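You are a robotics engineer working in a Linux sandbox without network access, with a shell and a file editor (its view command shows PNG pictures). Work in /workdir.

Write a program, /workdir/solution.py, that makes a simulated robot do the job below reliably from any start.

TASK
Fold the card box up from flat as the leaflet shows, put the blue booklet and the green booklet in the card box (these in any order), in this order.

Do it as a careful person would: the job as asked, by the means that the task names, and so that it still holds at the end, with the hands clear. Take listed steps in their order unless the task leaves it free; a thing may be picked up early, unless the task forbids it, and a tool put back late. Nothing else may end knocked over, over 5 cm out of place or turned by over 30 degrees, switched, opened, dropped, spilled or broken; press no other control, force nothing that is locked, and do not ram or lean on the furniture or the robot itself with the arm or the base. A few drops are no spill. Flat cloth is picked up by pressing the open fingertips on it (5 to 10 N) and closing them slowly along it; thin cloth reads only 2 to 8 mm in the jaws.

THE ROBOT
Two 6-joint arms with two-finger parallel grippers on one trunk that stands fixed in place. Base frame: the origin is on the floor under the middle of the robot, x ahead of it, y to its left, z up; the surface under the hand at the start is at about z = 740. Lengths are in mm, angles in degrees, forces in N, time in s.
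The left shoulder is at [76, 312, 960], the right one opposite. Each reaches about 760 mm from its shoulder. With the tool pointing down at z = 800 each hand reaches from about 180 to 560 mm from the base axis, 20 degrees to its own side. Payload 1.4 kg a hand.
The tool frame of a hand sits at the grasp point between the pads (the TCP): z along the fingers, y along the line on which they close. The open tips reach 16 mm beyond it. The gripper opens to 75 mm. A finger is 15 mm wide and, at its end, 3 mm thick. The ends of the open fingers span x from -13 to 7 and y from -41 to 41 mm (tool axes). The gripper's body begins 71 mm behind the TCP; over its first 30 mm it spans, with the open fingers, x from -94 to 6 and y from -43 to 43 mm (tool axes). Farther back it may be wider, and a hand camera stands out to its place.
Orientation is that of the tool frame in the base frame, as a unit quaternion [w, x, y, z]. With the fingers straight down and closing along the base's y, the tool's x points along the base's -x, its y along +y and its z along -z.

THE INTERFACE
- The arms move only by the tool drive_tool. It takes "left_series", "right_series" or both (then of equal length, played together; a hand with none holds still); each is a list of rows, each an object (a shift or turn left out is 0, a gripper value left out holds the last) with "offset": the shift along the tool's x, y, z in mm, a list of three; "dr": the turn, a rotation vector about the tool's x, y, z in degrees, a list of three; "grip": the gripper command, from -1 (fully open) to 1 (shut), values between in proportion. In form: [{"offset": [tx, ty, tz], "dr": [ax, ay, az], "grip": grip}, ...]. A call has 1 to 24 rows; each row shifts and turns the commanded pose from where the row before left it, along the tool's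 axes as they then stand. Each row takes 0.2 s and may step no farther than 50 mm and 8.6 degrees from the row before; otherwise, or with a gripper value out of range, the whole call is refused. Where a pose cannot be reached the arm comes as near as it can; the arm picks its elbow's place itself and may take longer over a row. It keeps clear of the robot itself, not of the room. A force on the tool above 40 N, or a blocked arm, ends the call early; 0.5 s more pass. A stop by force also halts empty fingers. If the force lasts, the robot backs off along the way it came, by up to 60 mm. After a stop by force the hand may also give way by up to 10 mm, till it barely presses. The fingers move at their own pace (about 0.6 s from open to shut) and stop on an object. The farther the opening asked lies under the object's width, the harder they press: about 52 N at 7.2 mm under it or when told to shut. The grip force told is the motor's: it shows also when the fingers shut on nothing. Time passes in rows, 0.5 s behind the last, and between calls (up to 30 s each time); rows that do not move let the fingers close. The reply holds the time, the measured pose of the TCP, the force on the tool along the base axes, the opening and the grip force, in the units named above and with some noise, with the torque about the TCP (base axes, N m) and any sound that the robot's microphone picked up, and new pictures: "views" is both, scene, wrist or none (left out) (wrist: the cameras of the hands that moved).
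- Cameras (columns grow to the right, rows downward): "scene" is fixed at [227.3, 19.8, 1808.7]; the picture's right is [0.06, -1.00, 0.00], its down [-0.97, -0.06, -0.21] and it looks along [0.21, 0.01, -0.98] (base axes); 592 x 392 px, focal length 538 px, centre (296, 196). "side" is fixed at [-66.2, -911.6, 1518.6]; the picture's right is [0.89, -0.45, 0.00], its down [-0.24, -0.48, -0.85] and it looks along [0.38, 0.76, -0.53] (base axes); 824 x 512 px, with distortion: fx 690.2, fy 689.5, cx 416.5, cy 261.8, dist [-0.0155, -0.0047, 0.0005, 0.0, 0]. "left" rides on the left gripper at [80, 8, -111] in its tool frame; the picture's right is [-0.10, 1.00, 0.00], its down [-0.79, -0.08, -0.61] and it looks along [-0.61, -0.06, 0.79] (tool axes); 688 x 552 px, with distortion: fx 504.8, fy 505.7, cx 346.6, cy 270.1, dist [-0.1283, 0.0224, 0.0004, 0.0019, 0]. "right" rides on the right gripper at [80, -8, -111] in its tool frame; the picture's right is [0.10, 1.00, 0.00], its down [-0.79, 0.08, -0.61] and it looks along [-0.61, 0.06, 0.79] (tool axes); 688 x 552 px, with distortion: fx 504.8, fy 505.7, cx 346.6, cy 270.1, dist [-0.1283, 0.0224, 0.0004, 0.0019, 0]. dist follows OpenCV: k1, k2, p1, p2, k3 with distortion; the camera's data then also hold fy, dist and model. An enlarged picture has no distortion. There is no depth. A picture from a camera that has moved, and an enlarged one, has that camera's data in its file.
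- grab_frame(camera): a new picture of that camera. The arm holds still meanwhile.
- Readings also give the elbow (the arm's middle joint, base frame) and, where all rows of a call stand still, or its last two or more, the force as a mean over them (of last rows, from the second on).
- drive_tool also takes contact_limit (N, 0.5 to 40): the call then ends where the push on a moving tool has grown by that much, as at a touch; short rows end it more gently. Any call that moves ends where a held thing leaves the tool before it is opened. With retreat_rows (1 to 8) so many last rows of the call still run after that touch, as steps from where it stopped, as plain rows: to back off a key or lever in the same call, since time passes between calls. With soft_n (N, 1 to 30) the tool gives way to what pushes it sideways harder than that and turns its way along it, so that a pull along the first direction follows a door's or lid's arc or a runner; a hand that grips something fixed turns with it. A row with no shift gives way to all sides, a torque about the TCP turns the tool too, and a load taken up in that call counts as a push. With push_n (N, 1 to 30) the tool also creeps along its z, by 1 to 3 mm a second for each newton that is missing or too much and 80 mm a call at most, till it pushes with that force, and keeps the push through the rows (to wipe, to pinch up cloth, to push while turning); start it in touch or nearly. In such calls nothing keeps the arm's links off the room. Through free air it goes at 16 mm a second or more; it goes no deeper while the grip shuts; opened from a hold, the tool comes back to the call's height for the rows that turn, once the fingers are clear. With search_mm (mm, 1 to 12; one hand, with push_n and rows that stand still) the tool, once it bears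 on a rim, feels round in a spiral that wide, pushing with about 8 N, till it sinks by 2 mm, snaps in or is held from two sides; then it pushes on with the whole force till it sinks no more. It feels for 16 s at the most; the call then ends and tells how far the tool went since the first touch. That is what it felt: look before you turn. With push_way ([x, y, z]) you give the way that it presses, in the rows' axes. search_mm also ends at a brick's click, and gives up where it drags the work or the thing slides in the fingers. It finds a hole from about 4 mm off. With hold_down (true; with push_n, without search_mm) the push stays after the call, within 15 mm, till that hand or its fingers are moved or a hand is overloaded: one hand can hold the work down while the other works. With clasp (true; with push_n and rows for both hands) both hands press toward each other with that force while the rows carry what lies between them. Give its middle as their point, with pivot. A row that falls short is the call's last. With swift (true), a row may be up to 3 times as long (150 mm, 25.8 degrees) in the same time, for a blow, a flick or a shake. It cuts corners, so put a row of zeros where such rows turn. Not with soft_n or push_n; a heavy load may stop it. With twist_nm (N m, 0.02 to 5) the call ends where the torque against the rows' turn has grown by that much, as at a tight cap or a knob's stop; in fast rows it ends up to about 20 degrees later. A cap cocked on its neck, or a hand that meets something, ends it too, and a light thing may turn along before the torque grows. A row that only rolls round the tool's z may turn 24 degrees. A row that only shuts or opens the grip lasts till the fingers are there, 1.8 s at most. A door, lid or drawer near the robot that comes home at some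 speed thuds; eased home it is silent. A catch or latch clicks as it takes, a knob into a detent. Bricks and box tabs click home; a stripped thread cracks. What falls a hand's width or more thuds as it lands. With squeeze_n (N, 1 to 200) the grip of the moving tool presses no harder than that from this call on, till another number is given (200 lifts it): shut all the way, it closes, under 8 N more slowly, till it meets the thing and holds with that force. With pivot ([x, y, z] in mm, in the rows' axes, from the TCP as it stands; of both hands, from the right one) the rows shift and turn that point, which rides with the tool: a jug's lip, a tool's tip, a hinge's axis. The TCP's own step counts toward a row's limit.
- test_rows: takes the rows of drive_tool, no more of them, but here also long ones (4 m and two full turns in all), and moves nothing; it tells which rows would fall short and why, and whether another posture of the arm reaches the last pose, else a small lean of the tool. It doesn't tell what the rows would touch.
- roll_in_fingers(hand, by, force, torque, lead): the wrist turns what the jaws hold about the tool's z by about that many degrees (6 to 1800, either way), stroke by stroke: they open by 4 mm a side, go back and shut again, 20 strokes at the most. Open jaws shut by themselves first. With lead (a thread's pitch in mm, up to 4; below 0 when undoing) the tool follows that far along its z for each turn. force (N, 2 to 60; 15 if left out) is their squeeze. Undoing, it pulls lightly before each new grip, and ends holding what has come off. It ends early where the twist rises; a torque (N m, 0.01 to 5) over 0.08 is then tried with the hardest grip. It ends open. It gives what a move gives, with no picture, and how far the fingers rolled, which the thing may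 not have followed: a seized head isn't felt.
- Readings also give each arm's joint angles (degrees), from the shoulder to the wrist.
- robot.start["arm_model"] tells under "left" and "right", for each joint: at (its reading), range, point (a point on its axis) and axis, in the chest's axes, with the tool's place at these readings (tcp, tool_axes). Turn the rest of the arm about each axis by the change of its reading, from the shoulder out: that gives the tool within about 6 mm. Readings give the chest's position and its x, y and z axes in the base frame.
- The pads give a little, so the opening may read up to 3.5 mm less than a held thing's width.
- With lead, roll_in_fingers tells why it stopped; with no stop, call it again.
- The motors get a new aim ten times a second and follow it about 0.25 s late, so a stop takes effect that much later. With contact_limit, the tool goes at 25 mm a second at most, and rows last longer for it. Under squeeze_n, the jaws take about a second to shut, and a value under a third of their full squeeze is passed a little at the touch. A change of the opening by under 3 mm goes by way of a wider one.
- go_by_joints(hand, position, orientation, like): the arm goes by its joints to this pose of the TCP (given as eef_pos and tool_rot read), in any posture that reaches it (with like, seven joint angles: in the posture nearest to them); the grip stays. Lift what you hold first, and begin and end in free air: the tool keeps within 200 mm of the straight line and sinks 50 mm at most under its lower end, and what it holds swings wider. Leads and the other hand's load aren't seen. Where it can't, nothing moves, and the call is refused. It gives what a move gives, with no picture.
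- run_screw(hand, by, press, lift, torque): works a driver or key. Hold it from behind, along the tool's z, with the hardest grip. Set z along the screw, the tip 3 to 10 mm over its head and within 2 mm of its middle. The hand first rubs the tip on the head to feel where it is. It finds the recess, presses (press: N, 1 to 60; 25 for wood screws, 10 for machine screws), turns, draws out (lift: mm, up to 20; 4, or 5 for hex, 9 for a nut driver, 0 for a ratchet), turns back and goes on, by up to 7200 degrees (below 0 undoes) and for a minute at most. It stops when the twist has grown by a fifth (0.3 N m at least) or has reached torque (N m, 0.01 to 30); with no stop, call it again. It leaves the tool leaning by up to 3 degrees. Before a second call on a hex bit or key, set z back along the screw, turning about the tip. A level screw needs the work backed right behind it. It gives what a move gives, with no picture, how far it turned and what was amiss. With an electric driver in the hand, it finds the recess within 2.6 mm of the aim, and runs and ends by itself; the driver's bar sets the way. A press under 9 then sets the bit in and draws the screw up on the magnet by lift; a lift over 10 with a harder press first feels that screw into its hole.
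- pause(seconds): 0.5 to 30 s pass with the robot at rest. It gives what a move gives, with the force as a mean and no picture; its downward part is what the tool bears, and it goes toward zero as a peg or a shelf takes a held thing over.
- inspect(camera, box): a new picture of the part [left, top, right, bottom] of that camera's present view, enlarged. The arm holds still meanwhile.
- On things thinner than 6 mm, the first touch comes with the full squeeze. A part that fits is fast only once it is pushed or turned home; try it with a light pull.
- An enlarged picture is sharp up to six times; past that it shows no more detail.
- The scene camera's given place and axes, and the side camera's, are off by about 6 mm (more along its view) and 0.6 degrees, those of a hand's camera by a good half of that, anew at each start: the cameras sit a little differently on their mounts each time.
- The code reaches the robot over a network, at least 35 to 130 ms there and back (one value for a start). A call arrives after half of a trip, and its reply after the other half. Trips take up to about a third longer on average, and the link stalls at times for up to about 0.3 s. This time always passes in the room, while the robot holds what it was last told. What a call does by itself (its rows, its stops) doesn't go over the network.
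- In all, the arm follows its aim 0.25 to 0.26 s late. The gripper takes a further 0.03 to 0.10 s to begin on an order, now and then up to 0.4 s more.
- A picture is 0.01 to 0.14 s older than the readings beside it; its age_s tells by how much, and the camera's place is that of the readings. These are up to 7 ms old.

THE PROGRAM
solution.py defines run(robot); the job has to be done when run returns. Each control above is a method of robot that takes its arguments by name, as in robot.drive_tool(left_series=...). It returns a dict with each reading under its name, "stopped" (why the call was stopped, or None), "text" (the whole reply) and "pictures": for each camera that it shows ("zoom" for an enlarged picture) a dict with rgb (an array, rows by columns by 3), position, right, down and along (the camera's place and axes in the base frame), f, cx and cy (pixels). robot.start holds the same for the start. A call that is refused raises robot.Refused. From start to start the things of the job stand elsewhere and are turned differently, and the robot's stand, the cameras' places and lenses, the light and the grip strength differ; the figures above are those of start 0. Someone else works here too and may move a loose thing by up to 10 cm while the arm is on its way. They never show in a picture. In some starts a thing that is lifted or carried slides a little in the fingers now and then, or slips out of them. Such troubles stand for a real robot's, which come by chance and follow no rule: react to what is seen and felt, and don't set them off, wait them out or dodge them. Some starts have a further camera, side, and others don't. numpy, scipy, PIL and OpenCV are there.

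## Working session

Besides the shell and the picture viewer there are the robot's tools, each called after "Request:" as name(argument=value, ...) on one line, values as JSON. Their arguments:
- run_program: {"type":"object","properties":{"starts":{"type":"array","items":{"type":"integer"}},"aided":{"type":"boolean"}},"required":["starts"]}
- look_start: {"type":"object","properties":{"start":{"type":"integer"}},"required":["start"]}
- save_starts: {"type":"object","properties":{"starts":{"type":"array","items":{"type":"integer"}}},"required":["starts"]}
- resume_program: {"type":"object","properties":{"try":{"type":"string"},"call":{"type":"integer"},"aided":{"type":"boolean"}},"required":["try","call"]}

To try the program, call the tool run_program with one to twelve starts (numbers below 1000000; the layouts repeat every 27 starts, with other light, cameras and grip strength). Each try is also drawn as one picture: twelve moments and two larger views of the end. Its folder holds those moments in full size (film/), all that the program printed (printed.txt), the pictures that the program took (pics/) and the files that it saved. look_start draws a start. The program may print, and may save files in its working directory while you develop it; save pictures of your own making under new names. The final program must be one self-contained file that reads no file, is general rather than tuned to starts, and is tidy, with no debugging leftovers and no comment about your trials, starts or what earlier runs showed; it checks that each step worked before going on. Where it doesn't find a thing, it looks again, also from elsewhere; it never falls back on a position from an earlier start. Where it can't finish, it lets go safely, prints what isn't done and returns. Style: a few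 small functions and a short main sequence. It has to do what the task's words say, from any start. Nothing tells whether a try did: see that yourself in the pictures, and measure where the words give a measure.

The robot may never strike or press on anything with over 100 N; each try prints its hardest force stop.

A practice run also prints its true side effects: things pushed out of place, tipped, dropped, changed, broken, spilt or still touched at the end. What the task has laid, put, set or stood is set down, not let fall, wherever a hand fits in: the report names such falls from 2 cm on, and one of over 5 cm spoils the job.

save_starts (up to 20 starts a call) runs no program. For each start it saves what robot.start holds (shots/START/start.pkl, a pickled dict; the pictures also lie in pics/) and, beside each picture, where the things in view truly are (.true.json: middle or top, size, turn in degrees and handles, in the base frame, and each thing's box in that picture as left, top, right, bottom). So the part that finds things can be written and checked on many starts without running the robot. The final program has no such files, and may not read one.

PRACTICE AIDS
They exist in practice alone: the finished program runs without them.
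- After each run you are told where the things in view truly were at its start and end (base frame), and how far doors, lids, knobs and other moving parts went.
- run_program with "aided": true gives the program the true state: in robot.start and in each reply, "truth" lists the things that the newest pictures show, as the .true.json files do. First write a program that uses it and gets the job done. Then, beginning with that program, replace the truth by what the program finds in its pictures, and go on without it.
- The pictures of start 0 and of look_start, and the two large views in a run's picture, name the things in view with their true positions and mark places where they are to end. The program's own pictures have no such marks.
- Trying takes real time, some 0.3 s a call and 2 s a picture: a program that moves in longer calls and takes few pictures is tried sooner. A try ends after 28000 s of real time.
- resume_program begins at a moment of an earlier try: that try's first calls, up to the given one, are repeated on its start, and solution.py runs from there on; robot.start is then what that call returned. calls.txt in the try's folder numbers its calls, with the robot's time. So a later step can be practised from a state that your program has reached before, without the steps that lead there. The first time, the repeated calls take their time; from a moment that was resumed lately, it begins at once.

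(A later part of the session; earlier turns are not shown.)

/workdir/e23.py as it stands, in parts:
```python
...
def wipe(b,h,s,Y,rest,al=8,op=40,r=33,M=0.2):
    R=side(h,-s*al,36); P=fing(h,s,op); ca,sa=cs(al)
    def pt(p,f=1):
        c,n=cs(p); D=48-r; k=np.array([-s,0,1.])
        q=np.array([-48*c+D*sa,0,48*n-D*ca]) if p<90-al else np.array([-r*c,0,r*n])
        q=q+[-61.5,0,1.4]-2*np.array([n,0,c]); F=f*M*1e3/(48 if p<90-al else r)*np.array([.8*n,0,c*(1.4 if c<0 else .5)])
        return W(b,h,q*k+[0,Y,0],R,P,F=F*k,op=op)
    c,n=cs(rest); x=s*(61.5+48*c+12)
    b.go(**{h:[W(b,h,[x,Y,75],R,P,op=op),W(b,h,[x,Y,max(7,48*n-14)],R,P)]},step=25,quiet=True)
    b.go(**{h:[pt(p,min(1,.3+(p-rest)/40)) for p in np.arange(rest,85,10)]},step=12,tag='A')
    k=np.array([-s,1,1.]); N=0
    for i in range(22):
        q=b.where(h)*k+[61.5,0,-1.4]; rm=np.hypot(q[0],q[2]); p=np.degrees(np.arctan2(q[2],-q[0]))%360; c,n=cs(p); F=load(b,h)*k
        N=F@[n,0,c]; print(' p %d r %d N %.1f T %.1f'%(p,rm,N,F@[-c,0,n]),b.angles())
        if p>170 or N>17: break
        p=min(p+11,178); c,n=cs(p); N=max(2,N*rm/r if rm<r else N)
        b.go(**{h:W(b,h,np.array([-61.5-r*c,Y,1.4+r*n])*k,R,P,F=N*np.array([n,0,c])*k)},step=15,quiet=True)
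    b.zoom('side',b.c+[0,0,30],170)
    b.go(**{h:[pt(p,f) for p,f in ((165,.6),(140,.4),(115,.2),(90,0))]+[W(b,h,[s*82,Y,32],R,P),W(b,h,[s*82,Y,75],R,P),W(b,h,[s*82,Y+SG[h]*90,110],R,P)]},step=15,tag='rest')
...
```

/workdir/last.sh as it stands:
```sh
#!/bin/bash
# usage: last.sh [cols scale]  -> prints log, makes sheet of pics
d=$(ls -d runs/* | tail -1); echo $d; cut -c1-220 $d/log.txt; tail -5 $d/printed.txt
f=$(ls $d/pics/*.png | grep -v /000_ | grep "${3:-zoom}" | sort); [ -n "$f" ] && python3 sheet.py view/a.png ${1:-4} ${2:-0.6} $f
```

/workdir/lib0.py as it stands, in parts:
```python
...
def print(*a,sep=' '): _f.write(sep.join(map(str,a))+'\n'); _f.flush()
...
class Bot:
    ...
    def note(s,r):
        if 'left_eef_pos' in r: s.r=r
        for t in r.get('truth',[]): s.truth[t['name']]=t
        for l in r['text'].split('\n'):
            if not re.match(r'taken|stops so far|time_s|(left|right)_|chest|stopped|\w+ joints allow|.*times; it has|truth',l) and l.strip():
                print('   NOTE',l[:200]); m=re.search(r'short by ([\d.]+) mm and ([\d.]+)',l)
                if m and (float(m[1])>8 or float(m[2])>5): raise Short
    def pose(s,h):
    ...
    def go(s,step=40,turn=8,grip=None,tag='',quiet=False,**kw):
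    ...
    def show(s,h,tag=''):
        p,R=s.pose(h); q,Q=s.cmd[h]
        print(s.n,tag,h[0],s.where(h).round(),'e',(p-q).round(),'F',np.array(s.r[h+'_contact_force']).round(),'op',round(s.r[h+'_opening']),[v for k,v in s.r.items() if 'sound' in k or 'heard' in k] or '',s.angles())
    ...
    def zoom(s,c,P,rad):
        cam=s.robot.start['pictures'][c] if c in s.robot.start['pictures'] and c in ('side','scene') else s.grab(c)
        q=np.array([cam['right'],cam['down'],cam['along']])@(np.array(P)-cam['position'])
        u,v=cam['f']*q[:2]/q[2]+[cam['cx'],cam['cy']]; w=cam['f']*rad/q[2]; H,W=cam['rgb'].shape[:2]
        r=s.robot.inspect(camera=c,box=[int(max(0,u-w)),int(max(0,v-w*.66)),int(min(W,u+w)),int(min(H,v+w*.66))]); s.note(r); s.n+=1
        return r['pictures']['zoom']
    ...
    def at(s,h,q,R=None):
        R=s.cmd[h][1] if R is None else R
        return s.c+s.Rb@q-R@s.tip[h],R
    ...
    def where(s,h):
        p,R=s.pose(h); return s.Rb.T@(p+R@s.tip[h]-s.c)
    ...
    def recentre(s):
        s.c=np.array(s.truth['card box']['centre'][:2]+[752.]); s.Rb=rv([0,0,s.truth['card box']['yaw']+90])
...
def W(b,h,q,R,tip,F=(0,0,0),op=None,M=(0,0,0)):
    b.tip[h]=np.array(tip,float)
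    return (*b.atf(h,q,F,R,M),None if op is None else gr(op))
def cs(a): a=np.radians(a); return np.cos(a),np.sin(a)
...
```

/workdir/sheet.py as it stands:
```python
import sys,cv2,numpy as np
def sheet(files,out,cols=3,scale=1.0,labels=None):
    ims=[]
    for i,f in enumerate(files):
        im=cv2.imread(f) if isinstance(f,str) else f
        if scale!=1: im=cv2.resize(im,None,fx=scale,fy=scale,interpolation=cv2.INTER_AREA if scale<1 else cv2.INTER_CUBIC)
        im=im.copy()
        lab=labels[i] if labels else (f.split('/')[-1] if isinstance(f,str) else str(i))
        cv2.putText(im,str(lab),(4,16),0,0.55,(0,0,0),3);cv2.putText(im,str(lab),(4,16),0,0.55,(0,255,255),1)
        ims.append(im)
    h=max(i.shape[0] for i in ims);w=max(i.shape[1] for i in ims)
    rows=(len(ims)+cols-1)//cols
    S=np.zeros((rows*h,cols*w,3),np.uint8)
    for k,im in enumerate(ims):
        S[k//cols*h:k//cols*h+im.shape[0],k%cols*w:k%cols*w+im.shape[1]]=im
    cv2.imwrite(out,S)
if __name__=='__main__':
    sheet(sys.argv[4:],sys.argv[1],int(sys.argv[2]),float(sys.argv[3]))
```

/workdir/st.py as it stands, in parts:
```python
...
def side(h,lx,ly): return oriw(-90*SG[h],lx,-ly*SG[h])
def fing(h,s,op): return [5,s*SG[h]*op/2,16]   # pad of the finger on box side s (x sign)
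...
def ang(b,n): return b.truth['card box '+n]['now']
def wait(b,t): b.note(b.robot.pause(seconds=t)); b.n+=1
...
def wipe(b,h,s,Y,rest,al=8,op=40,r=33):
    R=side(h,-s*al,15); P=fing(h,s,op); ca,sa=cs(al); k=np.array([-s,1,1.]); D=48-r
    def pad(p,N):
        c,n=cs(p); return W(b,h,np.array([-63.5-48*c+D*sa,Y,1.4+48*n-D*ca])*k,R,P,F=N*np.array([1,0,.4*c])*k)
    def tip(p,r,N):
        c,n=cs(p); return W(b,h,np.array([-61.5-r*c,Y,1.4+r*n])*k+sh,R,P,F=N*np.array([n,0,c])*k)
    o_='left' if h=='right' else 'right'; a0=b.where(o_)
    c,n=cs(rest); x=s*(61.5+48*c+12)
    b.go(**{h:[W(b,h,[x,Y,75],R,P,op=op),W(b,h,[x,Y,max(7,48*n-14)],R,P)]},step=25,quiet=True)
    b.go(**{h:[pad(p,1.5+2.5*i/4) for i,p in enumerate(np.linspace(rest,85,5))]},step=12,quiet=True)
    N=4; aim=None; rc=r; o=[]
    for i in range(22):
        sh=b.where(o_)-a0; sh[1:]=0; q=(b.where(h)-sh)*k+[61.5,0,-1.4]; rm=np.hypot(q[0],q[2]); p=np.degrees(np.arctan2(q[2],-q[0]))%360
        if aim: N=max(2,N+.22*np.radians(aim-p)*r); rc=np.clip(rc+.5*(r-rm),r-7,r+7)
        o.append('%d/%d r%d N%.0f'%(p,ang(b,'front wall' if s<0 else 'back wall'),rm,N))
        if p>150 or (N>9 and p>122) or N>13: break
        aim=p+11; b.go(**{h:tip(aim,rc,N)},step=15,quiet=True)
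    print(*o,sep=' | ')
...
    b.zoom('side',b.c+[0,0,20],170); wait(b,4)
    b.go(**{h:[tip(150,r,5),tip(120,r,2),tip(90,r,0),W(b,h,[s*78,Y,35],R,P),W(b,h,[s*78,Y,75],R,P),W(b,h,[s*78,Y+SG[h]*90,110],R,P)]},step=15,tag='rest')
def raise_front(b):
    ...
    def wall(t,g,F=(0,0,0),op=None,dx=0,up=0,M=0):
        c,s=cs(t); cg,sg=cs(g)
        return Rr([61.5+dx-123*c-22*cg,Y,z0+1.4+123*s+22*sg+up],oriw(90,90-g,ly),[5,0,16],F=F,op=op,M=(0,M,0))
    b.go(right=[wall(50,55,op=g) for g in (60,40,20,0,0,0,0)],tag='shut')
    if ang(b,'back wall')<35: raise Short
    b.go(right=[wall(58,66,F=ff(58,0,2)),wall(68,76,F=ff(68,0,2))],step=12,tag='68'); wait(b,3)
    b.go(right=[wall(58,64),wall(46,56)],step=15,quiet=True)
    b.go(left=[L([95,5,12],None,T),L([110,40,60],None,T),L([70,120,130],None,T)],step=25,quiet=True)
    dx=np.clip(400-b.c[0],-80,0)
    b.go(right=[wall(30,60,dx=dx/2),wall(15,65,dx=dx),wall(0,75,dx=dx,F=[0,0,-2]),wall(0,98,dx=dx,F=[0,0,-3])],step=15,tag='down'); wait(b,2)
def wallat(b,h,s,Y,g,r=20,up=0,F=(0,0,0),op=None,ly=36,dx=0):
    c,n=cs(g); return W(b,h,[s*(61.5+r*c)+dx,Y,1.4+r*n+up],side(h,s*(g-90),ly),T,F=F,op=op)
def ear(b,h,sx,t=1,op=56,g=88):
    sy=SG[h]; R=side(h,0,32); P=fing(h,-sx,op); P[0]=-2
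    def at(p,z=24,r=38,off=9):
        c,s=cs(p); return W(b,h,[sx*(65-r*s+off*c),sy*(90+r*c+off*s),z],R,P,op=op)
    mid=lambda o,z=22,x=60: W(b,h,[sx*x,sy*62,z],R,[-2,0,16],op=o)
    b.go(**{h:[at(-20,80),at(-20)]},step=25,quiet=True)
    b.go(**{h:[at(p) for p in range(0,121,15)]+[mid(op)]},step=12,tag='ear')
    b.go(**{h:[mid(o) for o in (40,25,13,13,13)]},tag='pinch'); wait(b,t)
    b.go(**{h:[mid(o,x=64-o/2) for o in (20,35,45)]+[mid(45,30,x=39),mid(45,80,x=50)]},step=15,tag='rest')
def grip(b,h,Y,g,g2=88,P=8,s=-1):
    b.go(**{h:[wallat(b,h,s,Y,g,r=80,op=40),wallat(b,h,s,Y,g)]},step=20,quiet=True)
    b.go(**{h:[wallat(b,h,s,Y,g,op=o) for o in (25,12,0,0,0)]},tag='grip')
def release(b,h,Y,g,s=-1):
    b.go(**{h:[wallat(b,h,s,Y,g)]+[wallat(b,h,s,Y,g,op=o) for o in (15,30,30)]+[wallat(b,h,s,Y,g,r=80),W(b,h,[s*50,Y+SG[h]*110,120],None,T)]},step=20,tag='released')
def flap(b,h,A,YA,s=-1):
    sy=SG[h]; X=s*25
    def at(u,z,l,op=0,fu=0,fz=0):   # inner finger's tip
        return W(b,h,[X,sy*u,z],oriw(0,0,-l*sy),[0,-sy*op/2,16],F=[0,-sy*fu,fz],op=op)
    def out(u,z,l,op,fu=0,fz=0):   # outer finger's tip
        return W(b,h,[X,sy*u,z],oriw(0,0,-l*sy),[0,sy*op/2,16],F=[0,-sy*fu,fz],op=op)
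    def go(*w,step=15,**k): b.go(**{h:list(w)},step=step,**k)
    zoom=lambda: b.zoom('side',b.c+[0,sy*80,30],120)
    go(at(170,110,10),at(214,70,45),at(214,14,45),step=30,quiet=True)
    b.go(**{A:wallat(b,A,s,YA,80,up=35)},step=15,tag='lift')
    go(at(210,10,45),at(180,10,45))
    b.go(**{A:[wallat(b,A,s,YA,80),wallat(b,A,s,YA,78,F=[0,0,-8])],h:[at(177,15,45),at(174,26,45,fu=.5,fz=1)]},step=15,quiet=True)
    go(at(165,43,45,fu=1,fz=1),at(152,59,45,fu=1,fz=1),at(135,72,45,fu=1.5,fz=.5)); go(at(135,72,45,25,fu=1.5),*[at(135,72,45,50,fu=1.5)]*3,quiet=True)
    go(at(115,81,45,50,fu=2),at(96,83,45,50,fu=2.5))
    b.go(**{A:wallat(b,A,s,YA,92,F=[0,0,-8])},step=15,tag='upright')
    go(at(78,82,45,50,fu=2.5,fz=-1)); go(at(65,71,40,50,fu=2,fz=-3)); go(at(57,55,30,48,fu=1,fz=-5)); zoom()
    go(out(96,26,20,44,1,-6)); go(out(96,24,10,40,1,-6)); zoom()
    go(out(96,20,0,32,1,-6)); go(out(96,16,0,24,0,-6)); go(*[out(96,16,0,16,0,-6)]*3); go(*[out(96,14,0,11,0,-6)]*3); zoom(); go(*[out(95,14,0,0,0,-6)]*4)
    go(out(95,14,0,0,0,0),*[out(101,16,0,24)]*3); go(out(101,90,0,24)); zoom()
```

Request:
resume_program(try="047_start2", call=73, aided=true)

```text
start 2: the program ran to its end; ended at 168 s after 14 calls; force stops 0; side effects: order box front is still touched; picture: runs/048_start2/film.png
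truly, at the start (base frame, mm): card box middle [416.0, 18.0, 753.0], turned -90.0 degrees; blue booklet middle [472.0, 320.0, 763.0], turned -59.0 degrees; card box inside top [420.0, 18.0, 755.0], turned -90.0 degrees; green booklet middle [397.0, -329.0, 762.0], turned 54.0 degrees; card box right front ear middle [332.0, -100.0, 753.0], turned to 0.0 degrees (shut 90.0, open 0.0); card box left front ear middle [331.0, 134.0, 753.0], turned to 0.0 degrees (shut 90.0, open 0.0); card box right outer wall middle [417.0, -100.0, 753.0], turned to 0.0 degrees (shut 90.0, open 0.0); card box right wall top middle [417.0, -127.0, 753.0], turned to 0.0 degrees (shut 90.0, open 0.0); card box front wall middle [330.0, 17.0, 753.0], turned to -0.0 degrees (shut 90.0, open 0.0); card box left outer wall middle [415.0, 135.0, 753.0], turned to 0.0 degrees (shut 90.0, open 0.0); card box left wall top middle [415.0, 163.0, 753.0], turned to 0.0 degrees (shut 90.0, open 0.0); card box right inner wall middle [417.0, -154.0, 753.0], turned to 0.0 degrees (shut 90.0, open 0.0); card box left inner wall middle [415.0, 189.0, 753.0], turned to 0.0 degrees (shut 90.0, open 0.0); blue work board middle [406.0, 18.0, 746.0], turned -90.0 degrees; card box right back ear middle [501.0, -99.0, 753.0], turned to 0.0 degrees (shut 90.0, open 0.0); card box left back ear middle [500.0, 135.0, 753.0], turned to 0.0 degrees (shut 90.0, open 0.0)
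truly, at the end (base frame, mm): card box middle [423.0, 32.0, 754.0], turned -83.0 degrees; blue booklet middle [472.0, 320.0, 763.0], turned -59.0 degrees; card box inside top [427.0, 32.0, 755.0], turned -83.0 degrees; green booklet middle [397.0, -330.0, 762.0], turned 54.0 degrees; card box front wall middle [363.0, 24.0, 778.0], turned to 92.0 degrees (shut 90.0, open 0.0); card box left front ear middle [379.0, 118.0, 775.0], turned to 87.9 degrees (shut 90.0, open 0.0); card box right inner wall middle [435.0, -69.0, 808.0], turned to 68.4 degrees (shut 90.0, open 0.0); card box right wall top middle [438.0, -91.0, 795.0], turned to 34.8 degrees (shut 90.0, open 0.0); card box right front ear middle [401.0, -62.0, 775.0], turned to 89.7 degrees (shut 90.0, open 0.0); blue work board middle [406.0, 18.0, 746.0], turned -90.0 degrees; card box right outer wall middle [436.0, -76.0, 773.0], turned to 52.0 degrees (shut 90.0, open 0.0); card box right back ear middle [473.0, -54.0, 781.0], turned to 88.8 degrees (shut 90.0, open 0.0); card box left outer wall middle [409.0, 148.0, 754.0], turned to 0.5 degrees (shut 90.0, open 0.0); card box left back ear middle [451.0, 124.0, 781.0], turned to 92.7 degrees (shut 90.0, open 0.0); card box left wall top middle [406.0, 175.0, 754.0], turned to -0.0 degrees (shut 90.0, open 0.0); card box back wall middle [488.0, 39.0, 777.0], turned to 80.1 degrees (shut 90.0, open 0.0)
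truly, parts that move: card box right front ear turns from 90 (shut) to 0 (open) degrees: 0 at the start, 0 to 164.5 on the way, 89.7 at the end; card box left front ear turns from 90 (shut) to 0 (open) degrees: 0 at the start, 0 to 159.3 on the way, 87.9 at the end; card box right outer wall turns from 90 (shut) to 0 (open) degrees: 0 at the start, 0 to 90.9 on the way, 52 at the end; card box right wall top turns from 90 (shut) to 0 (open) degrees: 0 at the start, 0 to 68.1 on the way, 34.8 at the end; card box front wall turns from 90 (shut) to 0 (open) degrees: -0 at the start, -0 to 92.3 on the way, 92 at the end; card box left outer wall turns from 90 (shut) to 0 (open) degrees: 0 at the start, 0 to 0.6 on the way, 0.5 at the end; card box left wall top turns from 90 (shut) to 0 (open) degrees: 0 at the start, 0 to 0 on the way, -0 at the end; card box right inner wall turns from 90 (shut) to 0 (open) degrees: 0 at the start, 0 to 115.9 on the way, 68.4 at the end
```

```bash
cd /workdir; ./last.sh 2 0.5
```

```text
runs/048_start2
1  r [-26 -88 33] e [1 5 12] F [-2 -3 3] op 36  rfe=97 rwt=66 riw=51 row=90 rbe=95 box 1 8 1 y7 t0
      bw 80.6 grip 0.3
2  r [-26 -89 33] e [0 0 7] F [-2 -3 2] op 27  rfe=97 rwt=64 riw=74 row=89 rbe=92 box 1 8 1 y7 t0
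      bw 81.2 grip 3.2
3  r [-25 -88 33] e [1 0 5] F [5 3 2] op 13  rfe=92 rwt=63 riw=105 row=90 rbe=91 box 1 8 1 y7 t0
      bw 82.0 grip 8.9
4  r [-25 -89 32] e [3 3 23] F [-1 -1 8] op 9  rfe=90 rwt=63 riw=115 row=90 rbe=90 box 1 8 1 y7 t0
      bw 83.0 grip 19.2
5  r [-26 -89 31] e [6 7 38] F [3 2 16] op 9  rfe=90 rwt=63 riw=115 row=90 rbe=90 box 1 8 1 y7 t0
      bw 83.0 grip 19.0
6  r [-25 -89 30] e [10 11 53] F [0 -1 19] op 9  rfe=90 rwt=63 riw=115 row=90 rbe=90 box 1 8 1 y7 t0
      bw 83.0 grip 19.7
7  r [-26 -89 27] e [15 15 64] F [-1 -1 23] op 9  rfe=90 rwt=63 riw=115 row=90 rbe=90 box 1 8 1 y7 t0
      bw 83.0 grip 19.7
8  r [-26 -89 18] e [18 18 66] F [0 -1 25] op 9  rfe=89 rwt=64 riw=115 row=90 rbe=90 box 1 8 1 y7 t0
      bw 83.0 grip 20.6
11  r [-25 -93 21] e [0 1 1] F [-1 0 1] op 24  rfe=89 rwt=57 riw=103 row=88 rbe=89 box 1 8 1 y7 t0
      bw 82.7 grip 0.2
12  r [-27 -94 87] e [-2 0 -3] F [-4 -2 -1] op 24  rfe=89 rwt=34 riw=68 row=52 rbe=88 box 1 8 2 y7 t0
      bw 80.1 grip 0.2
```

```bash
cd /workdir
python3 - <<'E'
s=open('st.py').read()
s=s.replace("R=side(h,-s*al,36); P=fing(h,s,op)","R=side(h,-s*al,15); P=fing(h,s,op)")
s=s.replace("""    print(*o,sep=' | ')
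    wait(b,5)
""","""    print(*o,sep=' | ')
    for N in (12,17,22,27,32):
        q=(b.where(h)-sh)*k+[61.5,0,-1.4]; rm=np.hypot(q[0],q[2]); p=np.degrees(np.arctan2(q[2],-q[0]))%360
        c,n=cs(p+3); b.go(**{h:W(b,h,np.array([-61.5-34*c,Y,1.4+34*n])*k+sh,R,P,F=np.array([4.,0,-N])*k)},step=6,tag='N%d p%d r%d'%(N,p,rm))
        if p>165: break
    b.zoom('side',b.c+[0,0,20],170); wait(b,4)
""").replace("[tip(120,r,N/3),","[tip(150,r,5),tip(120,r,2),")
open('st.py','w').write(s)
E
cat > e31.py <<'E'
def main(robot):
    b=Bot(robot); b.cmd['right']=(np.array(b.cmd['right'][0]),b.cmd['right'][1]); raise_front(b); b.recentre(); Y=b.where('right')[1]
    b.go(right=wallat(b,'right',-1,Y,65,r=22,ly=33,F=[2,0,-12]),step=15,tag='anchor')
    wipe(b,'left',1,50,ang(b,'back wall')); b.zoom('side',b.c+[0,0,20],170)
E
cat lib0.py st.py e31.py > solution.py; grep -n "wait(b,5)" st.py
```

```text
(no output)
```

Request:
run_program(starts=[2], aided=true)

```text
start 2: the program ran to its end; ended at 71 s after 37 calls; force stops 0; side effects: order box front is still touched; picture: runs/049_start2/film.png
truly, at the start (base frame, mm): card box middle [416.0, 18.0, 753.0], turned -90.0 degrees; blue booklet middle [472.0, 320.0, 763.0], turned -59.0 degrees; card box inside top [420.0, 18.0, 755.0], turned -90.0 degrees; green booklet middle [397.0, -329.0, 762.0], turned 54.0 degrees; card box right front ear middle [332.0, -100.0, 753.0], turned to 0.0 degrees (shut 90.0, open 0.0); card box left front ear middle [331.0, 134.0, 753.0], turned to 0.0 degrees (shut 90.0, open 0.0); card box right outer wall middle [417.0, -100.0, 753.0], turned to 0.0 degrees (shut 90.0, open 0.0); card box right wall top middle [417.0, -127.0, 753.0], turned to 0.0 degrees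 (shut 90.0, open 0.0); card box front wall middle [330.0, 17.0, 753.0], turned to -0.0 degrees (shut 90.0, open 0.0); card box left outer wall middle [415.0, 135.0, 753.0], turned to 0.0 degrees (shut 90.0, open 0.0); card box left wall top middle [415.0, 163.0, 753.0], turned to 0.0 degrees (shut 90.0, open 0.0); card box right inner wall middle [417.0, -154.0, 753.0], turned to 0.0 degrees (shut 90.0, open 0.0); card box left inner wall middle [415.0, 189.0, 753.0], turned to 0.0 degrees (shut 90.0, open 0.0); blue work board middle [406.0, 18.0, 746.0], turned -90.0 degrees; card box right back ear middle [501.0, -99.0, 753.0], turned to 0.0 degrees (shut 90.0, open 0.0); card box left back ear middle [500.0, 135.0, 753.0], turned to 0.0 degrees (shut 90.0, open 0.0)
truly, at the end (base frame, mm): card box middle [413.0, 20.0, 753.0], turned -88.0 degrees; blue booklet middle [472.0, 320.0, 763.0], turned -59.0 degrees; card box inside top [417.0, 20.0, 755.0], turned -88.0 degrees; green booklet middle [397.0, -329.0, 762.0], turned 54.0 degrees; card box front wall middle [341.0, 17.0, 775.0], turned to 62.6 degrees (shut 90.0, open 0.0); card box right front ear middle [346.0, -100.0, 774.0], turned to -0.0 degrees (shut 90.0, open 0.0); blue work board middle [406.0, 18.0, 746.0], turned -90.0 degrees; card box right outer wall middle [418.0, -97.0, 754.0], turned to 0.7 degrees (shut 90.0, open 0.0); card box right wall top middle [419.0, -125.0, 754.0], turned to -0.0 degrees (shut 90.0, open 0.0); card box left front ear middle [337.0, 134.0, 774.0], turned to -0.0 degrees (shut 90.0, open 0.0); card box right inner wall middle [420.0, -152.0, 754.0], turned to -0.0 degrees (shut 90.0, open 0.0); card box back wall middle [494.0, 23.0, 768.0], turned to 37.4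 degrees (shut 90.0, open 0.0); card box left back ear middle [488.0, 140.0, 767.0], turned to 0.2 degrees (shut 90.0, open 0.0); card box left outer wall middle [409.0, 137.0, 754.0], turned to 0.3 degrees (shut 90.0, open 0.0); card box right back ear middle [497.0, -94.0, 767.0], turned to 0.3 degrees (shut 90.0, open 0.0); card box left wall top middle [408.0, 165.0, 754.0], turned to -0.0 degrees (shut 90.0, open 0.0)
truly, parts that move: card box right front ear turns from 90 (shut) to 0 (open) degrees: 0 at the start, 0 to 0 on the way, -0 at the end; card box left front ear turns from 90 (shut) to 0 (open) degrees: 0 at the start, 0 to 0 on the way, -0 at the end; card box right outer wall turns from 90 (shut) to 0 (open) degrees: 0 at the start, 0 to 0.7 on the way, 0.7 at the end; card box right wall top turns from 90 (shut) to 0 (open) degrees: 0 at the start, 0 to 0 on the way, -0 at the end; card box front wall turns from 90 (shut) to 0 (open) degrees: -0 at the start, -0 to 91.7 on the way, 62.6 at the end; card box left outer wall turns from 90 (shut) to 0 (open) degrees: 0 at the start, 0 to 0.4 on the way, 0.3 at the end; card box left wall top turns from 90 (shut) to 0 (open) degrees: 0 at the start, 0 to 0 on the way, -0 at the end; card box right inner wall turns from 90 (shut) to 0 (open) degrees: 0 at the start, 0 to 0 on the way, -0 at the end
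```

```bash
cd /workdir; ./last.sh 2 0.5 | tail -n +7
```

```text
19 anchor r [-73 -35 19] e [33 42 40] F [0 2 9] op 2  fw=63 bw=37 box 0 1 1 y2 t0
   NOTE left hand out of reach, approached as far as the arm can: row 4 (row 4: joint 4 at its end (1 is at the shoulder); short by 3.0 mm and 1.0 degrees)
108/37 r93 N4 | 121/37 r92 N4 | 123/37 r83 N5 | 128/37 r83 N6 | 133/37 r83 N6 | 136/37 r84 N7 | 140/37 r83 N8 | 143/37 r84 N9
29 N12 p143 r84 l [-21 73 44] e [0 3 60] F [1 -1 0] op 40  fw=62 bw=37 box 0 1 1 y2 t0
30 N17 p152 r92 l [-34 80 29] e [0 4 61] F [2 -1 -1] op 40  fw=62 bw=37 box 0 1 1 y2 t0
31 N22 p163 r99 l [-40 84 17] e [6 1 66] F [2 -1 0] op 40  fw=62 bw=37 box 0 1 1 y2 t0
32 N27 p171 r102 l [-37 84 10] e [18 -5 73] F [2 1 6] op 40  fw=62 bw=37 box 0 1 2 y2 t0
36 rest l [76 143 168] e [-2 3 58] F [3 -1 0] op 40  fw=62 bw=37 box 0 1 1 y2 t0
```

```bash
cd /workdir
sed -i "s/dx=np.clip(400-b.c\[0\],-80,0)/dx=np.clip(378-b.c[0],-80,0)/; s/R=side(h,-s\*al,15)/R=side(h,-s*al,22)/" st.py
sed -i "s/if m and (float(m\[1\])>8 or float(m\[2\])>5): raise Short/if m: raise Short/" lib0.py
cat lib0.py st.py e31.py > solution.py
```

```text
(no output)
```

Request:
run_program(starts=[2], aided=true)

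```text
start 2: the program ran to its end; ended at 75 s after 41 calls; force stops 0; side effects: order box front is still touched; picture: runs/050_start2/film.png
truly, at the start (base frame, mm): card box middle [416.0, 18.0, 753.0], turned -90.0 degrees; blue booklet middle [472.0, 320.0, 763.0], turned -59.0 degrees; card box inside top [420.0, 18.0, 755.0], turned -90.0 degrees; green booklet middle [397.0, -329.0, 762.0], turned 54.0 degrees; card box right front ear middle [332.0, -100.0, 753.0], turned to 0.0 degrees (shut 90.0, open 0.0); card box left front ear middle [331.0, 134.0, 753.0], turned to 0.0 degrees (shut 90.0, open 0.0); card box right outer wall middle [417.0, -100.0, 753.0], turned to 0.0 degrees (shut 90.0, open 0.0); card box right wall top middle [417.0, -127.0, 753.0], turned to 0.0 degrees (shut 90.0, open 0.0); card box front wall middle [330.0, 17.0, 753.0], turned to -0.0 degrees (shut 90.0, open 0.0); card box left outer wall middle [415.0, 135.0, 753.0], turned to 0.0 degrees (shut 90.0, open 0.0); card box left wall top middle [415.0, 163.0, 753.0], turned to 0.0 degrees (shut 90.0, open 0.0); card box right inner wall middle [417.0, -154.0, 753.0], turned to 0.0 degrees (shut 90.0, open 0.0); card box left inner wall middle [415.0, 189.0, 753.0], turned to 0.0 degrees (shut 90.0, open 0.0); blue work board middle [406.0, 18.0, 746.0], turned -90.0 degrees; card box right back ear middle [501.0, -99.0, 753.0], turned to 0.0 degrees (shut 90.0, open 0.0); card box left back ear middle [500.0, 135.0, 753.0], turned to 0.0 degrees (shut 90.0, open 0.0)
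truly, at the end (base frame, mm): card box middle [389.0, 25.0, 753.0], turned -86.0 degrees; blue booklet middle [472.0, 320.0, 763.0], turned -59.0 degrees; card box inside top [393.0, 25.0, 755.0], turned -86.0 degrees; green booklet middle [397.0, -329.0, 762.0], turned 54.0 degrees; card box front wall middle [317.0, 20.0, 775.0], turned to 63.2 degrees (shut 90.0, open 0.0); card box right front ear middle [325.0, -96.0, 774.0], turned to -0.0 degrees (shut 90.0, open 0.0); card box left back ear middle [457.0, 142.0, 777.0], turned to -32.9 degrees (shut 90.0, open 0.0); blue work board middle [406.0, 18.0, 746.0], turned -90.0 degrees; card box right outer wall middle [397.0, -92.0, 754.0], turned to 0.2 degrees (shut 90.0, open 0.0); card box right wall top middle [399.0, -120.0, 754.0], turned to -0.0 degrees (shut 90.0, open 0.0); card box left wall top middle [380.0, 169.0, 754.0], turned to -0.0 degrees (shut 90.0, open 0.0); card box left outer wall middle [382.0, 142.0, 754.0], turned to 0.2 degrees (shut 90.0, open 0.0); card box back wall middle [450.0, 29.0, 778.0], turned to 92.6 degrees (shut 90.0, open 0.0); card box left inner wall middle [378.0, 196.0, 754.0], turned to -0.0 degrees (shut 90.0, open 0.0); card box left front ear middle [310.0, 137.0, 774.0], turned to -0.0 degrees (shut 90.0, open 0.0); card box right inner wall middle [401.0, -147.0, 754.0], turned to -0.0 degrees (shut 90.0, open 0.0)
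truly, parts that move: card box right front ear turns from 90 (shut) to 0 (open) degrees: 0 at the start, 0 to 0 on the way, -0 at the end; card box left front ear turns from 90 (shut) to 0 (open) degrees: 0 at the start, 0 to 0 on the way, -0 at the end; card box right outer wall turns from 90 (shut) to 0 (open) degrees: 0 at the start, 0 to 1.1 on the way, 0.2 at the end; card box right wall top turns from 90 (shut) to 0 (open) degrees: 0 at the start, 0 to 0 on the way, -0 at the end; card box front wall turns from 90 (shut) to 0 (open) degrees: -0 at the start, -0 to 91.5 on the way, 63.2 at the end; card box left outer wall turns from 90 (shut) to 0 (open) degrees: 0 at the start, 0 to 0.6 on the way, 0.2 at the end; card box left wall top turns from 90 (shut) to 0 (open) degrees: 0 at the start, 0 to 0 on the way, -0 at the end; card box right inner wall turns from 90 (shut) to 0 (open) degrees: 0 at the start, 0 to 0 on the way, -0 at the end
```

```bash
cd /workdir; ./last.sh 2 0.5 | tail -n +6
```

```text
17 down r [-87 -30 27] e [13 10 11] F [-3 -1 4] op 2  fw=91 bw=37 box -24 5 2 y2 t1
19 anchor r [-74 -35 19] e [30 43 38] F [-2 2 10] op 2  fw=63 bw=37 box -2 1 2 y3 t0
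83/69 r34 N4 | 90/75 r34 N4 | 94/79 r32 N5 | 96/81 r31 N6 | 101/85 r30 N7 | 110/95 r29 N8 | 120/108 r29 N8 | 132/122 r30 N8 | 141/134 r31 N8 | 143/135 r31 N9 | 145/136 r31 N10
32 N12 p145 r31 l [35 53 18] e [57 -19 29] F [3 0 10] op 40  fw=63 rbe=-3 lbe=-3 bw=137 box -3 2 1 y4 t0
33 N17 p146 r31 l [33 54 17] e [66 -27 39] F [4 0 14] op 40  fw=63 rbe=-7 lbe=-7 bw=140 box -3 2 1 y4 t0
34 N22 p151 r32 l [30 55 14] e [74 -34 47] F [2 1 21] op 40  fw=63 rbe=-12 lbe=-12 bw=143 box -3 2 1 y4 t0
35 N27 p157 r33 l [28 55 11] e [85 -42 56] F [4 -1 24] op 40  fw=63 rbe=-19 lbe=-19 bw=145 box -3 2 1 y4 t0
36 N32 p164 r33 l [26 57 6] e [95 -50 63] F [1 1 30] op 40  fw=63 rbe=-27 lbe=-27 bw=148 box -3 2 1 y4 t0
40 rest l [78 141 108] e [0 1 -2] F [3 -1 0] op 40  fw=63 rbe=-55 lbe=-32 bw=92 box -3 2 1 y4 t0
```

View /workdir/view/a.png

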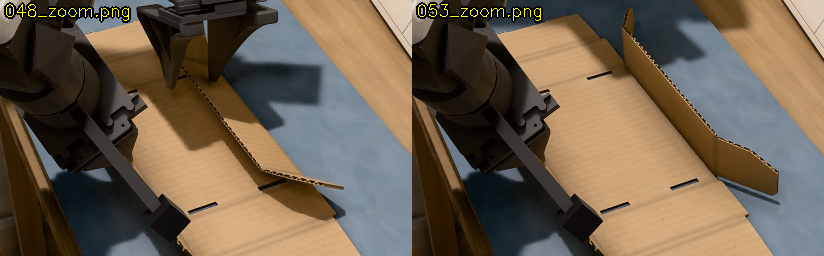

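```bash
cd /workdir
python3 - <<'E'
s=open('st.py').read()
s=s.replace("for N in (12,17,22,27,32):","for N in (14,20,26):").replace("    b.zoom('side',b.c+[0,0,20],170); wait(b,4)","    wait(b,4); b.show(h,'held')")
s=s.replace("b.go(**{h:[at(-20,80),at(-20)]},step=25,quiet=True)","p0=-45 if sx>0 else -15; b.go(**{h:[at(p0,75),at(p0)]},step=25,quiet=True)").replace("range(0,121,15)","range(p0+15,121,15)")
s=s.replace("(40,25,13,13,13)]","(40,25,15,15,15)]")
a=s.index("    go(out(96,26,20,44,1,-6))")
s=s[:a]+'''    go(out(96,28,20,44,1,-4)); go(out(96,26,10,40,1,-4))
    go(out(96,24,0,32,0,-3)); go(out(96,20,0,24,0,-3)); go(*[out(96,18,0,16,0,-3)]*3); go(*[out(95,18,0,0,0,-3)]*4); zoom()
    go(out(95,18,0,0,0,0),*[out(101,18,0,24)]*3); go(out(101,90,0,24)); zoom()
'''
s=s.replace("go(at(57,55,30,48,fu=1,fz=-5)); zoom()","go(at(57,55,30,48,fu=1,fz=-4))")
open('st.py','w').write(s)
E
cat > e32.py <<'E'
def main(robot):
    b=Bot(robot); raise_front(b); b.recentre(); Y=b.where('right')[1]
    b.go(right=wallat(b,'right',-1,Y,65,r=22,ly=33,F=[2,0,-12]),step=15,tag='anchor')
    wipe(b,'left',1,50,ang(b,'back wall')); b.recentre(); Y=b.where('right')[1]
    b.go(right=wallat(b,'right',-1,Y,90,r=22,ly=33,F=[0,0,-8]),step=15,tag='anchor')
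    ear(b,'left',1); ear(b,'left',-1); b.go(left=W(b,'left',[0,140,120],None,T),quiet=True); b.recentre(); Y=b.where('right')[1]
    release(b,'right',Y,65); b.recentre()
    grip(b,'left',32,ang(b,'front wall')+5); b.go(left=[wallat(b,'left',-1,32,90),wallat(b,'left',-1,32,90,F=[0,0,-8])],step=15,tag='anchor'); b.recentre()
    ear(b,'right',-1); ear(b,'right',1); b.recentre()
    flap(b,'right','left',b.where('left')[1])
    if ang(b,'right outer wall')<80: return
    b.go(right=W(b,'right',[-30,-170,120],side('right',0,30),T),quiet=True); b.recentre()
    release(b,'left',b.where('left')[1],88); b.recentre(); grip(b,'right',-32,ang(b,'front wall')); b.recentre()
    flap(b,'left','right',b.where('right')[1]); b.recentre()
    release(b,'right',b.where('right')[1],90); b.zoom('side',b.c+[0,0,20],170)
E
cat lib0.py st.py e32.py > solution.py
```

```text
(no output)
```

Request:
run_program(starts=[2], aided=true)

```text
start 2: the program ran to its end; ended at 157 s after 83 calls; force stops 0; side effects: order box front is still touched; order box right inner is still touched; picture: runs/051_start2/film.png
truly, at the start (base frame, mm): card box middle [416.0, 18.0, 753.0], turned -90.0 degrees; blue booklet middle [472.0, 320.0, 763.0], turned -59.0 degrees; card box inside top [420.0, 18.0, 755.0], turned -90.0 degrees; green booklet middle [397.0, -329.0, 762.0], turned 54.0 degrees; card box right front ear middle [332.0, -100.0, 753.0], turned to 0.0 degrees (shut 90.0, open 0.0); card box left front ear middle [331.0, 134.0, 753.0], turned to 0.0 degrees (shut 90.0, open 0.0); card box right outer wall middle [417.0, -100.0, 753.0], turned to 0.0 degrees (shut 90.0, open 0.0); card box right wall top middle [417.0, -127.0, 753.0], turned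 to 0.0 degrees (shut 90.0, open 0.0); card box front wall middle [330.0, 17.0, 753.0], turned to -0.0 degrees (shut 90.0, open 0.0); card box left outer wall middle [415.0, 135.0, 753.0], turned to 0.0 degrees (shut 90.0, open 0.0); card box left wall top middle [415.0, 163.0, 753.0], turned to 0.0 degrees (shut 90.0, open 0.0); card box right inner wall middle [417.0, -154.0, 753.0], turned to 0.0 degrees (shut 90.0, open 0.0); card box left inner wall middle [415.0, 189.0, 753.0], turned to 0.0 degrees (shut 90.0, open 0.0); blue work board middle [406.0, 18.0, 746.0], turned -90.0 degrees; card box right back ear middle [501.0, -99.0, 753.0], turned to 0.0 degrees (shut 90.0, open 0.0); card box left back ear middle [500.0, 135.0, 753.0], turned to 0.0 degrees (shut 90.0, open 0.0)
truly, at the end (base frame, mm): card box middle [400.0, 47.0, 753.0], turned -80.0 degrees; blue booklet middle [472.0, 320.0, 763.0], turned -59.0 degrees; card box inside top [404.0, 48.0, 755.0], turned -80.0 degrees; green booklet middle [397.0, -330.0, 762.0], turned 54.0 degrees; card box front wall middle [340.0, 36.0, 778.0], turned to 91.8 degrees (shut 90.0, open 0.0); card box right inner wall middle [417.0, -48.0, 825.0], turned to 42.8 degrees (shut 90.0, open 0.0); card box left front ear middle [350.0, 131.0, 775.0], turned to 86.0 degrees (shut 90.0, open 0.0); card box right wall top middle [420.0, -61.0, 802.0], turned to 12.5 degrees (shut 90.0, open 0.0); card box right front ear middle [383.0, -48.0, 775.0], turned to 89.0 degrees (shut 90.0, open 0.0); card box right outer wall middle [418.0, -53.0, 776.0], turned to 70.2 degrees (shut 90.0, open 0.0); card box left outer wall middle [378.0, 163.0, 754.0], turned to 1.0 degrees (shut 90.0, open 0.0); blue work board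 middle [406.0, 18.0, 746.0], turned -90.0 degrees; card box left wall top middle [373.0, 190.0, 754.0], turned to 0.7 degrees (shut 90.0, open 0.0); card box right back ear middle [487.0, -34.0, 787.0], turned to 78.5 degrees (shut 90.0, open 0.0); card box left inner wall middle [369.0, 216.0, 755.0], turned to -0.0 degrees (shut 90.0, open 0.0); card box back wall middle [482.0, 62.0, 764.0], turned to 25.1 degrees (shut 90.0, open 0.0)
truly, parts that move: card box right front ear turns from 90 (shut) to 0 (open) degrees: 0 at the start, 0 to 160.6 on the way, 89 at the end; card box left front ear turns from 90 (shut) to 0 (open) degrees: 0 at the start, 0 to 155 on the way, 86 at the end; card box right outer wall turns from 90 (shut) to 0 (open) degrees: 0 at the start, -0.2 to 91.6 on the way, 70.2 at the end; card box right wall top turns from 90 (shut) to 0 (open) degrees: 0 at the start, 0 to 18.2 on the way, 12.5 at the end; card box front wall turns from 90 (shut) to 0 (open) degrees: -0 at the start, -0 to 92 on the way, 91.8 at the end; card box left outer wall turns from 90 (shut) to 0 (open) degrees: 0 at the start, -2.2 to 1.5 on the way, 1 at the end; card box left wall top turns from 90 (shut) to 0 (open) degrees: 0 at the start, 0 to 2.1 on the way, 0.7 at the end; card box right inner wall turns from 90 (shut) to 0 (open) degrees: 0 at the start, 0 to 71.4 on the way, 42.8 at the end
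```

```bash
cd /workdir; ./last.sh 3 0.45 | tail -n +8 | cut -c1-170
```

```text
82/68 r34 N4 | 88/74 r34 N5 | 93/79 r32 N5 | 96/81 r31 N6 | 101/85 r30 N7 | 110/95 r29 N7 | 120/106 r29 N8 | 130/119 r31 N8 | 142/134 r32 N8 | 143/135 r31 N9 | 144/136 r3
32 N14 p144 r32 l [34 54 18] e [60 -22 33] F [3 0 11] op 40  fw=63 rbe=-4 lbe=-4 bw=138 box -3 2 1 y4 t0
33 N20 p148 r31 l [30 55 15] e [70 -31 44] F [4 0 18] op 40  fw=63 rbe=-9 lbe=-9 bw=141 box -3 2 1 y4 t0
34 N26 p156 r33 l [28 56 11] e [82 -40 54] F [2 0 24] op 40  fw=63 rbe=-16 lbe=-16 bw=144 box -3 1 1 y4 t0
35 held l [28 56 11] e [82 -41 54] F [3 -1 24] op 40  fw=63 rbe=-30 lbe=-30 bw=149 box -3 1 1 y4 t0
36 rest l [80 141 108] e [2 1 -2] F [1 -1 0] op 40  fw=63 rbe=-30 lbe=-12 bw=87 box -3 1 1 y4 t0
37 anchor r [-60 -31 24] e [18 25 23] F [-3 0 10] op 2  fw=85 rbe=-12 lbe=-12 bw=87 box 4 4 1 y5 t0
39 ear l [87 93 28] e [23 32 7] F [-2 9 4] op 56  fw=86 low=-2 lwt=2 rbe=-12 lbe=16 bw=103 box 3 0 2 y5 t0
40 pinch l [71 69 25] e [10 7 3] F [0 2 1] op 15  fw=87 rbe=-12 lbe=3 bw=102 box 2 -1 1 y5 t0
42 rest l [52 67 77] e [2 5 -3] F [1 0 -1] op 45  fw=87 rbe=-12 lbe=2 bw=87 box 0 0 1 y6 t0
44 ear l [-60 66 22] e [0 4 0] F [-1 1 1] op 56  lfe=126 fw=87 rbe=-12 lbe=2 bw=87 box 0 0 1 y6 t0
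45 pinch l [-59 64 22] e [1 2 0] F [1 0 1] op 15  lfe=155 fw=87 rbe=-12 lbe=2 bw=87 box 2 0 1 y6 t0
47 rest l [-50 64 78] e [0 2 -2] F [2 0 -2] op 45  lfe=86 fw=86 rbe=-12 lbe=2 bw=87 box 2 0 1 y5 t0
49 released r [-52 -146 118] e [-2 -3 -2] F [-1 0 -1] op 30  lfe=86 fw=49 rbe=-12 lbe=2 bw=87 box 8 0 2 y7 t0
51 grip l [-72 32 19] e [1 1 2] F [0 1 1] op 2  lfe=86 fw=54 rbe=-12 lbe=2 bw=87 box 1 -1 2 y7 t0
52 anchor l [-59 33 19] e [24 -21 20] F [0 -1 8] op 2  lfe=86 fw=89 rbe=-12 lbe=2 bw=87 box 4 -1 1 y7 t0
54 ear r [-61 -67 23] e [-1 -5 1] F [0 -2 -1] op 56  rfe=134 lfe=86 fw=89 rbe=-12 lbe=2 bw=87 box 0 0 1 y7 t0
55 pinch r [-58 -64 24] e [2 -2 2] F [-1 -1 1] op 15  rfe=160 lfe=86 fw=89 rbe=-12 lbe=2 bw=87 box 0 0 1 y7 t0
57 rest r [-50 -64 78] e [0 -2 -2] F [0 0 -2] op 45  rfe=89 lfe=86 fw=89 rbe=-12 lbe=2 bw=87 box 0 0 1 y7 t0
59 ear r [86 -97 29] e [29 -31 8] F [2 -7 1] op 56  rfe=88 lfe=86 fw=91 rbe=24 lbe=2 bw=95 box -5 9 1 y9 t0
60 pinch r [68 -67 25] e [8 -4 3] F [-1 -2 0] op 14  rfe=88 lfe=86 fw=91 rbe=8 lbe=2 bw=100 box -5 9 1 y9 t0
62 rest r [50 -69 75] e [1 -7 -5] F [-3 -1 0] op 45  rfe=88 lfe=86 fw=91 rbe=5 lbe=2 bw=87 box -8 5 2 y7 t0
64 lift l [-63 37 57] e [1 3 1] F [0 1 -2] op 2  rfe=88 lfe=86 fw=64 rbe=5 lbe=2 bw=87 box 0 5 20 y7 t16
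65  r [-27 -181 8] e [-2 -2 -2] F [2 -1 0] op 0  rfe=88 lfe=86 fw=64 rbe=5 lbe=2 bw=87 box 0 5 20 y8 t16
67  r [-25 -151 57] e [3 -21 -19] F [-3 -6 -2] op 0  rfe=88 lfe=86 row=4 rwt=17 fw=78 riw=57 rbe=8 lbe=2 bw=65 box 3 5 3 y8 t1
69  r [-14 -132 59] e [17 -41 -24] F [-2 -12 -1] op 49  rfe=88 lfe=86 row=8 rwt=8 fw=77 riw=71 rbe=13 lbe=2 bw=48 box 6 19 2 y11 t0
70 upright l [-58 49 19] e [21 -7 19] F [-2 6 9] op 2  rfe=88 lfe=86 row=12 rwt=9 fw=91 riw=70 rbe=18 lbe=2 bw=38 box 6 21 1 y10 t0
71  r [-16 -81 87] e [11 -7 6] F [0 -2 2] op 50  rfe=88 lfe=86 row=56 rwt=11 fw=92 riw=55 rbe=63 lbe=2 bw=14 box 6 21 2 y10 t0
72  r [-18 -60 85] e [9 6 20] F [-2 -2 6] op 50  rfe=89 lfe=86 row=72 rwt=12 fw=91 riw=53 rbe=80 lbe=2 bw=12 box 6 21 1 y10 t0
73  r [-19 -44 71] e [8 18 26] F [-3 0 6] op 48  rfe=89 lfe=86 row=90 rwt=14 fw=91 riw=53 rbe=100 lbe=2 bw=13 box 6 21 1 y10 t0
74  r [-20 -83 49] e [6 12 31] F [-3 -4 9] op 44  rfe=108 lfe=86 row=91 rwt=15 fw=91 riw=53 rbe=102 lbe=2 bw=13 box 6 21 1 y10 t0
75  r [-20 -80 55] e [4 12 39] F [-1 -2 13] op 40  rfe=116 lfe=86 row=91 rwt=17 fw=91 riw=54 rbe=104 lbe=2 bw=13 box 6 21 1 y10 t0
76  r [-20 -76 61] e [4 20 46] F [-4 -3 17] op 32  rfe=116 lfe=86 row=91 rwt=17 fw=91 riw=55 rbe=104 lbe=2 bw=13 box 6 21 1 y10 t0
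77  r [-20 -69 60] e [3 27 49] F [-1 1 17] op 25  rfe=116 lfe=86 row=91 rwt=17 fw=91 riw=58 rbe=105 lbe=2 bw=12 box 6 21 1 y10 t0
78  r [-19 -61 60] e [2 35 50] F [-1 2 18] op 16  rfe=114 lfe=86 row=91 rwt=18 fw=91 riw=59 rbe=106 lbe=2 bw=12 box 6 21 1 y10 t0
79  r [-18 -49 61] e [2 45 50] F [-2 4 17] op 0  rfe=107 lfe=86 row=91 rwt=18 fw=91 riw=60 rbe=107 lbe=2 bw=13 box 6 21 1 y10 t0
81  r [-17 -59 60] e [2 40 44] F [-2 2 13] op 24  rfe=97 lfe=86 row=90 rwt=17 fw=91 riw=60 rbe=107 lbe=2 bw=14 box 6 20 1 y10 t0
82  r [-29 -100 88] e [-4 1 -2] F [4 2 0] op 24  rfe=89 lfe=86 row=70 rwt=12 fw=91 riw=42 rbe=78 lbe=2 bw=25 box 6 20 1 y10 t0
```

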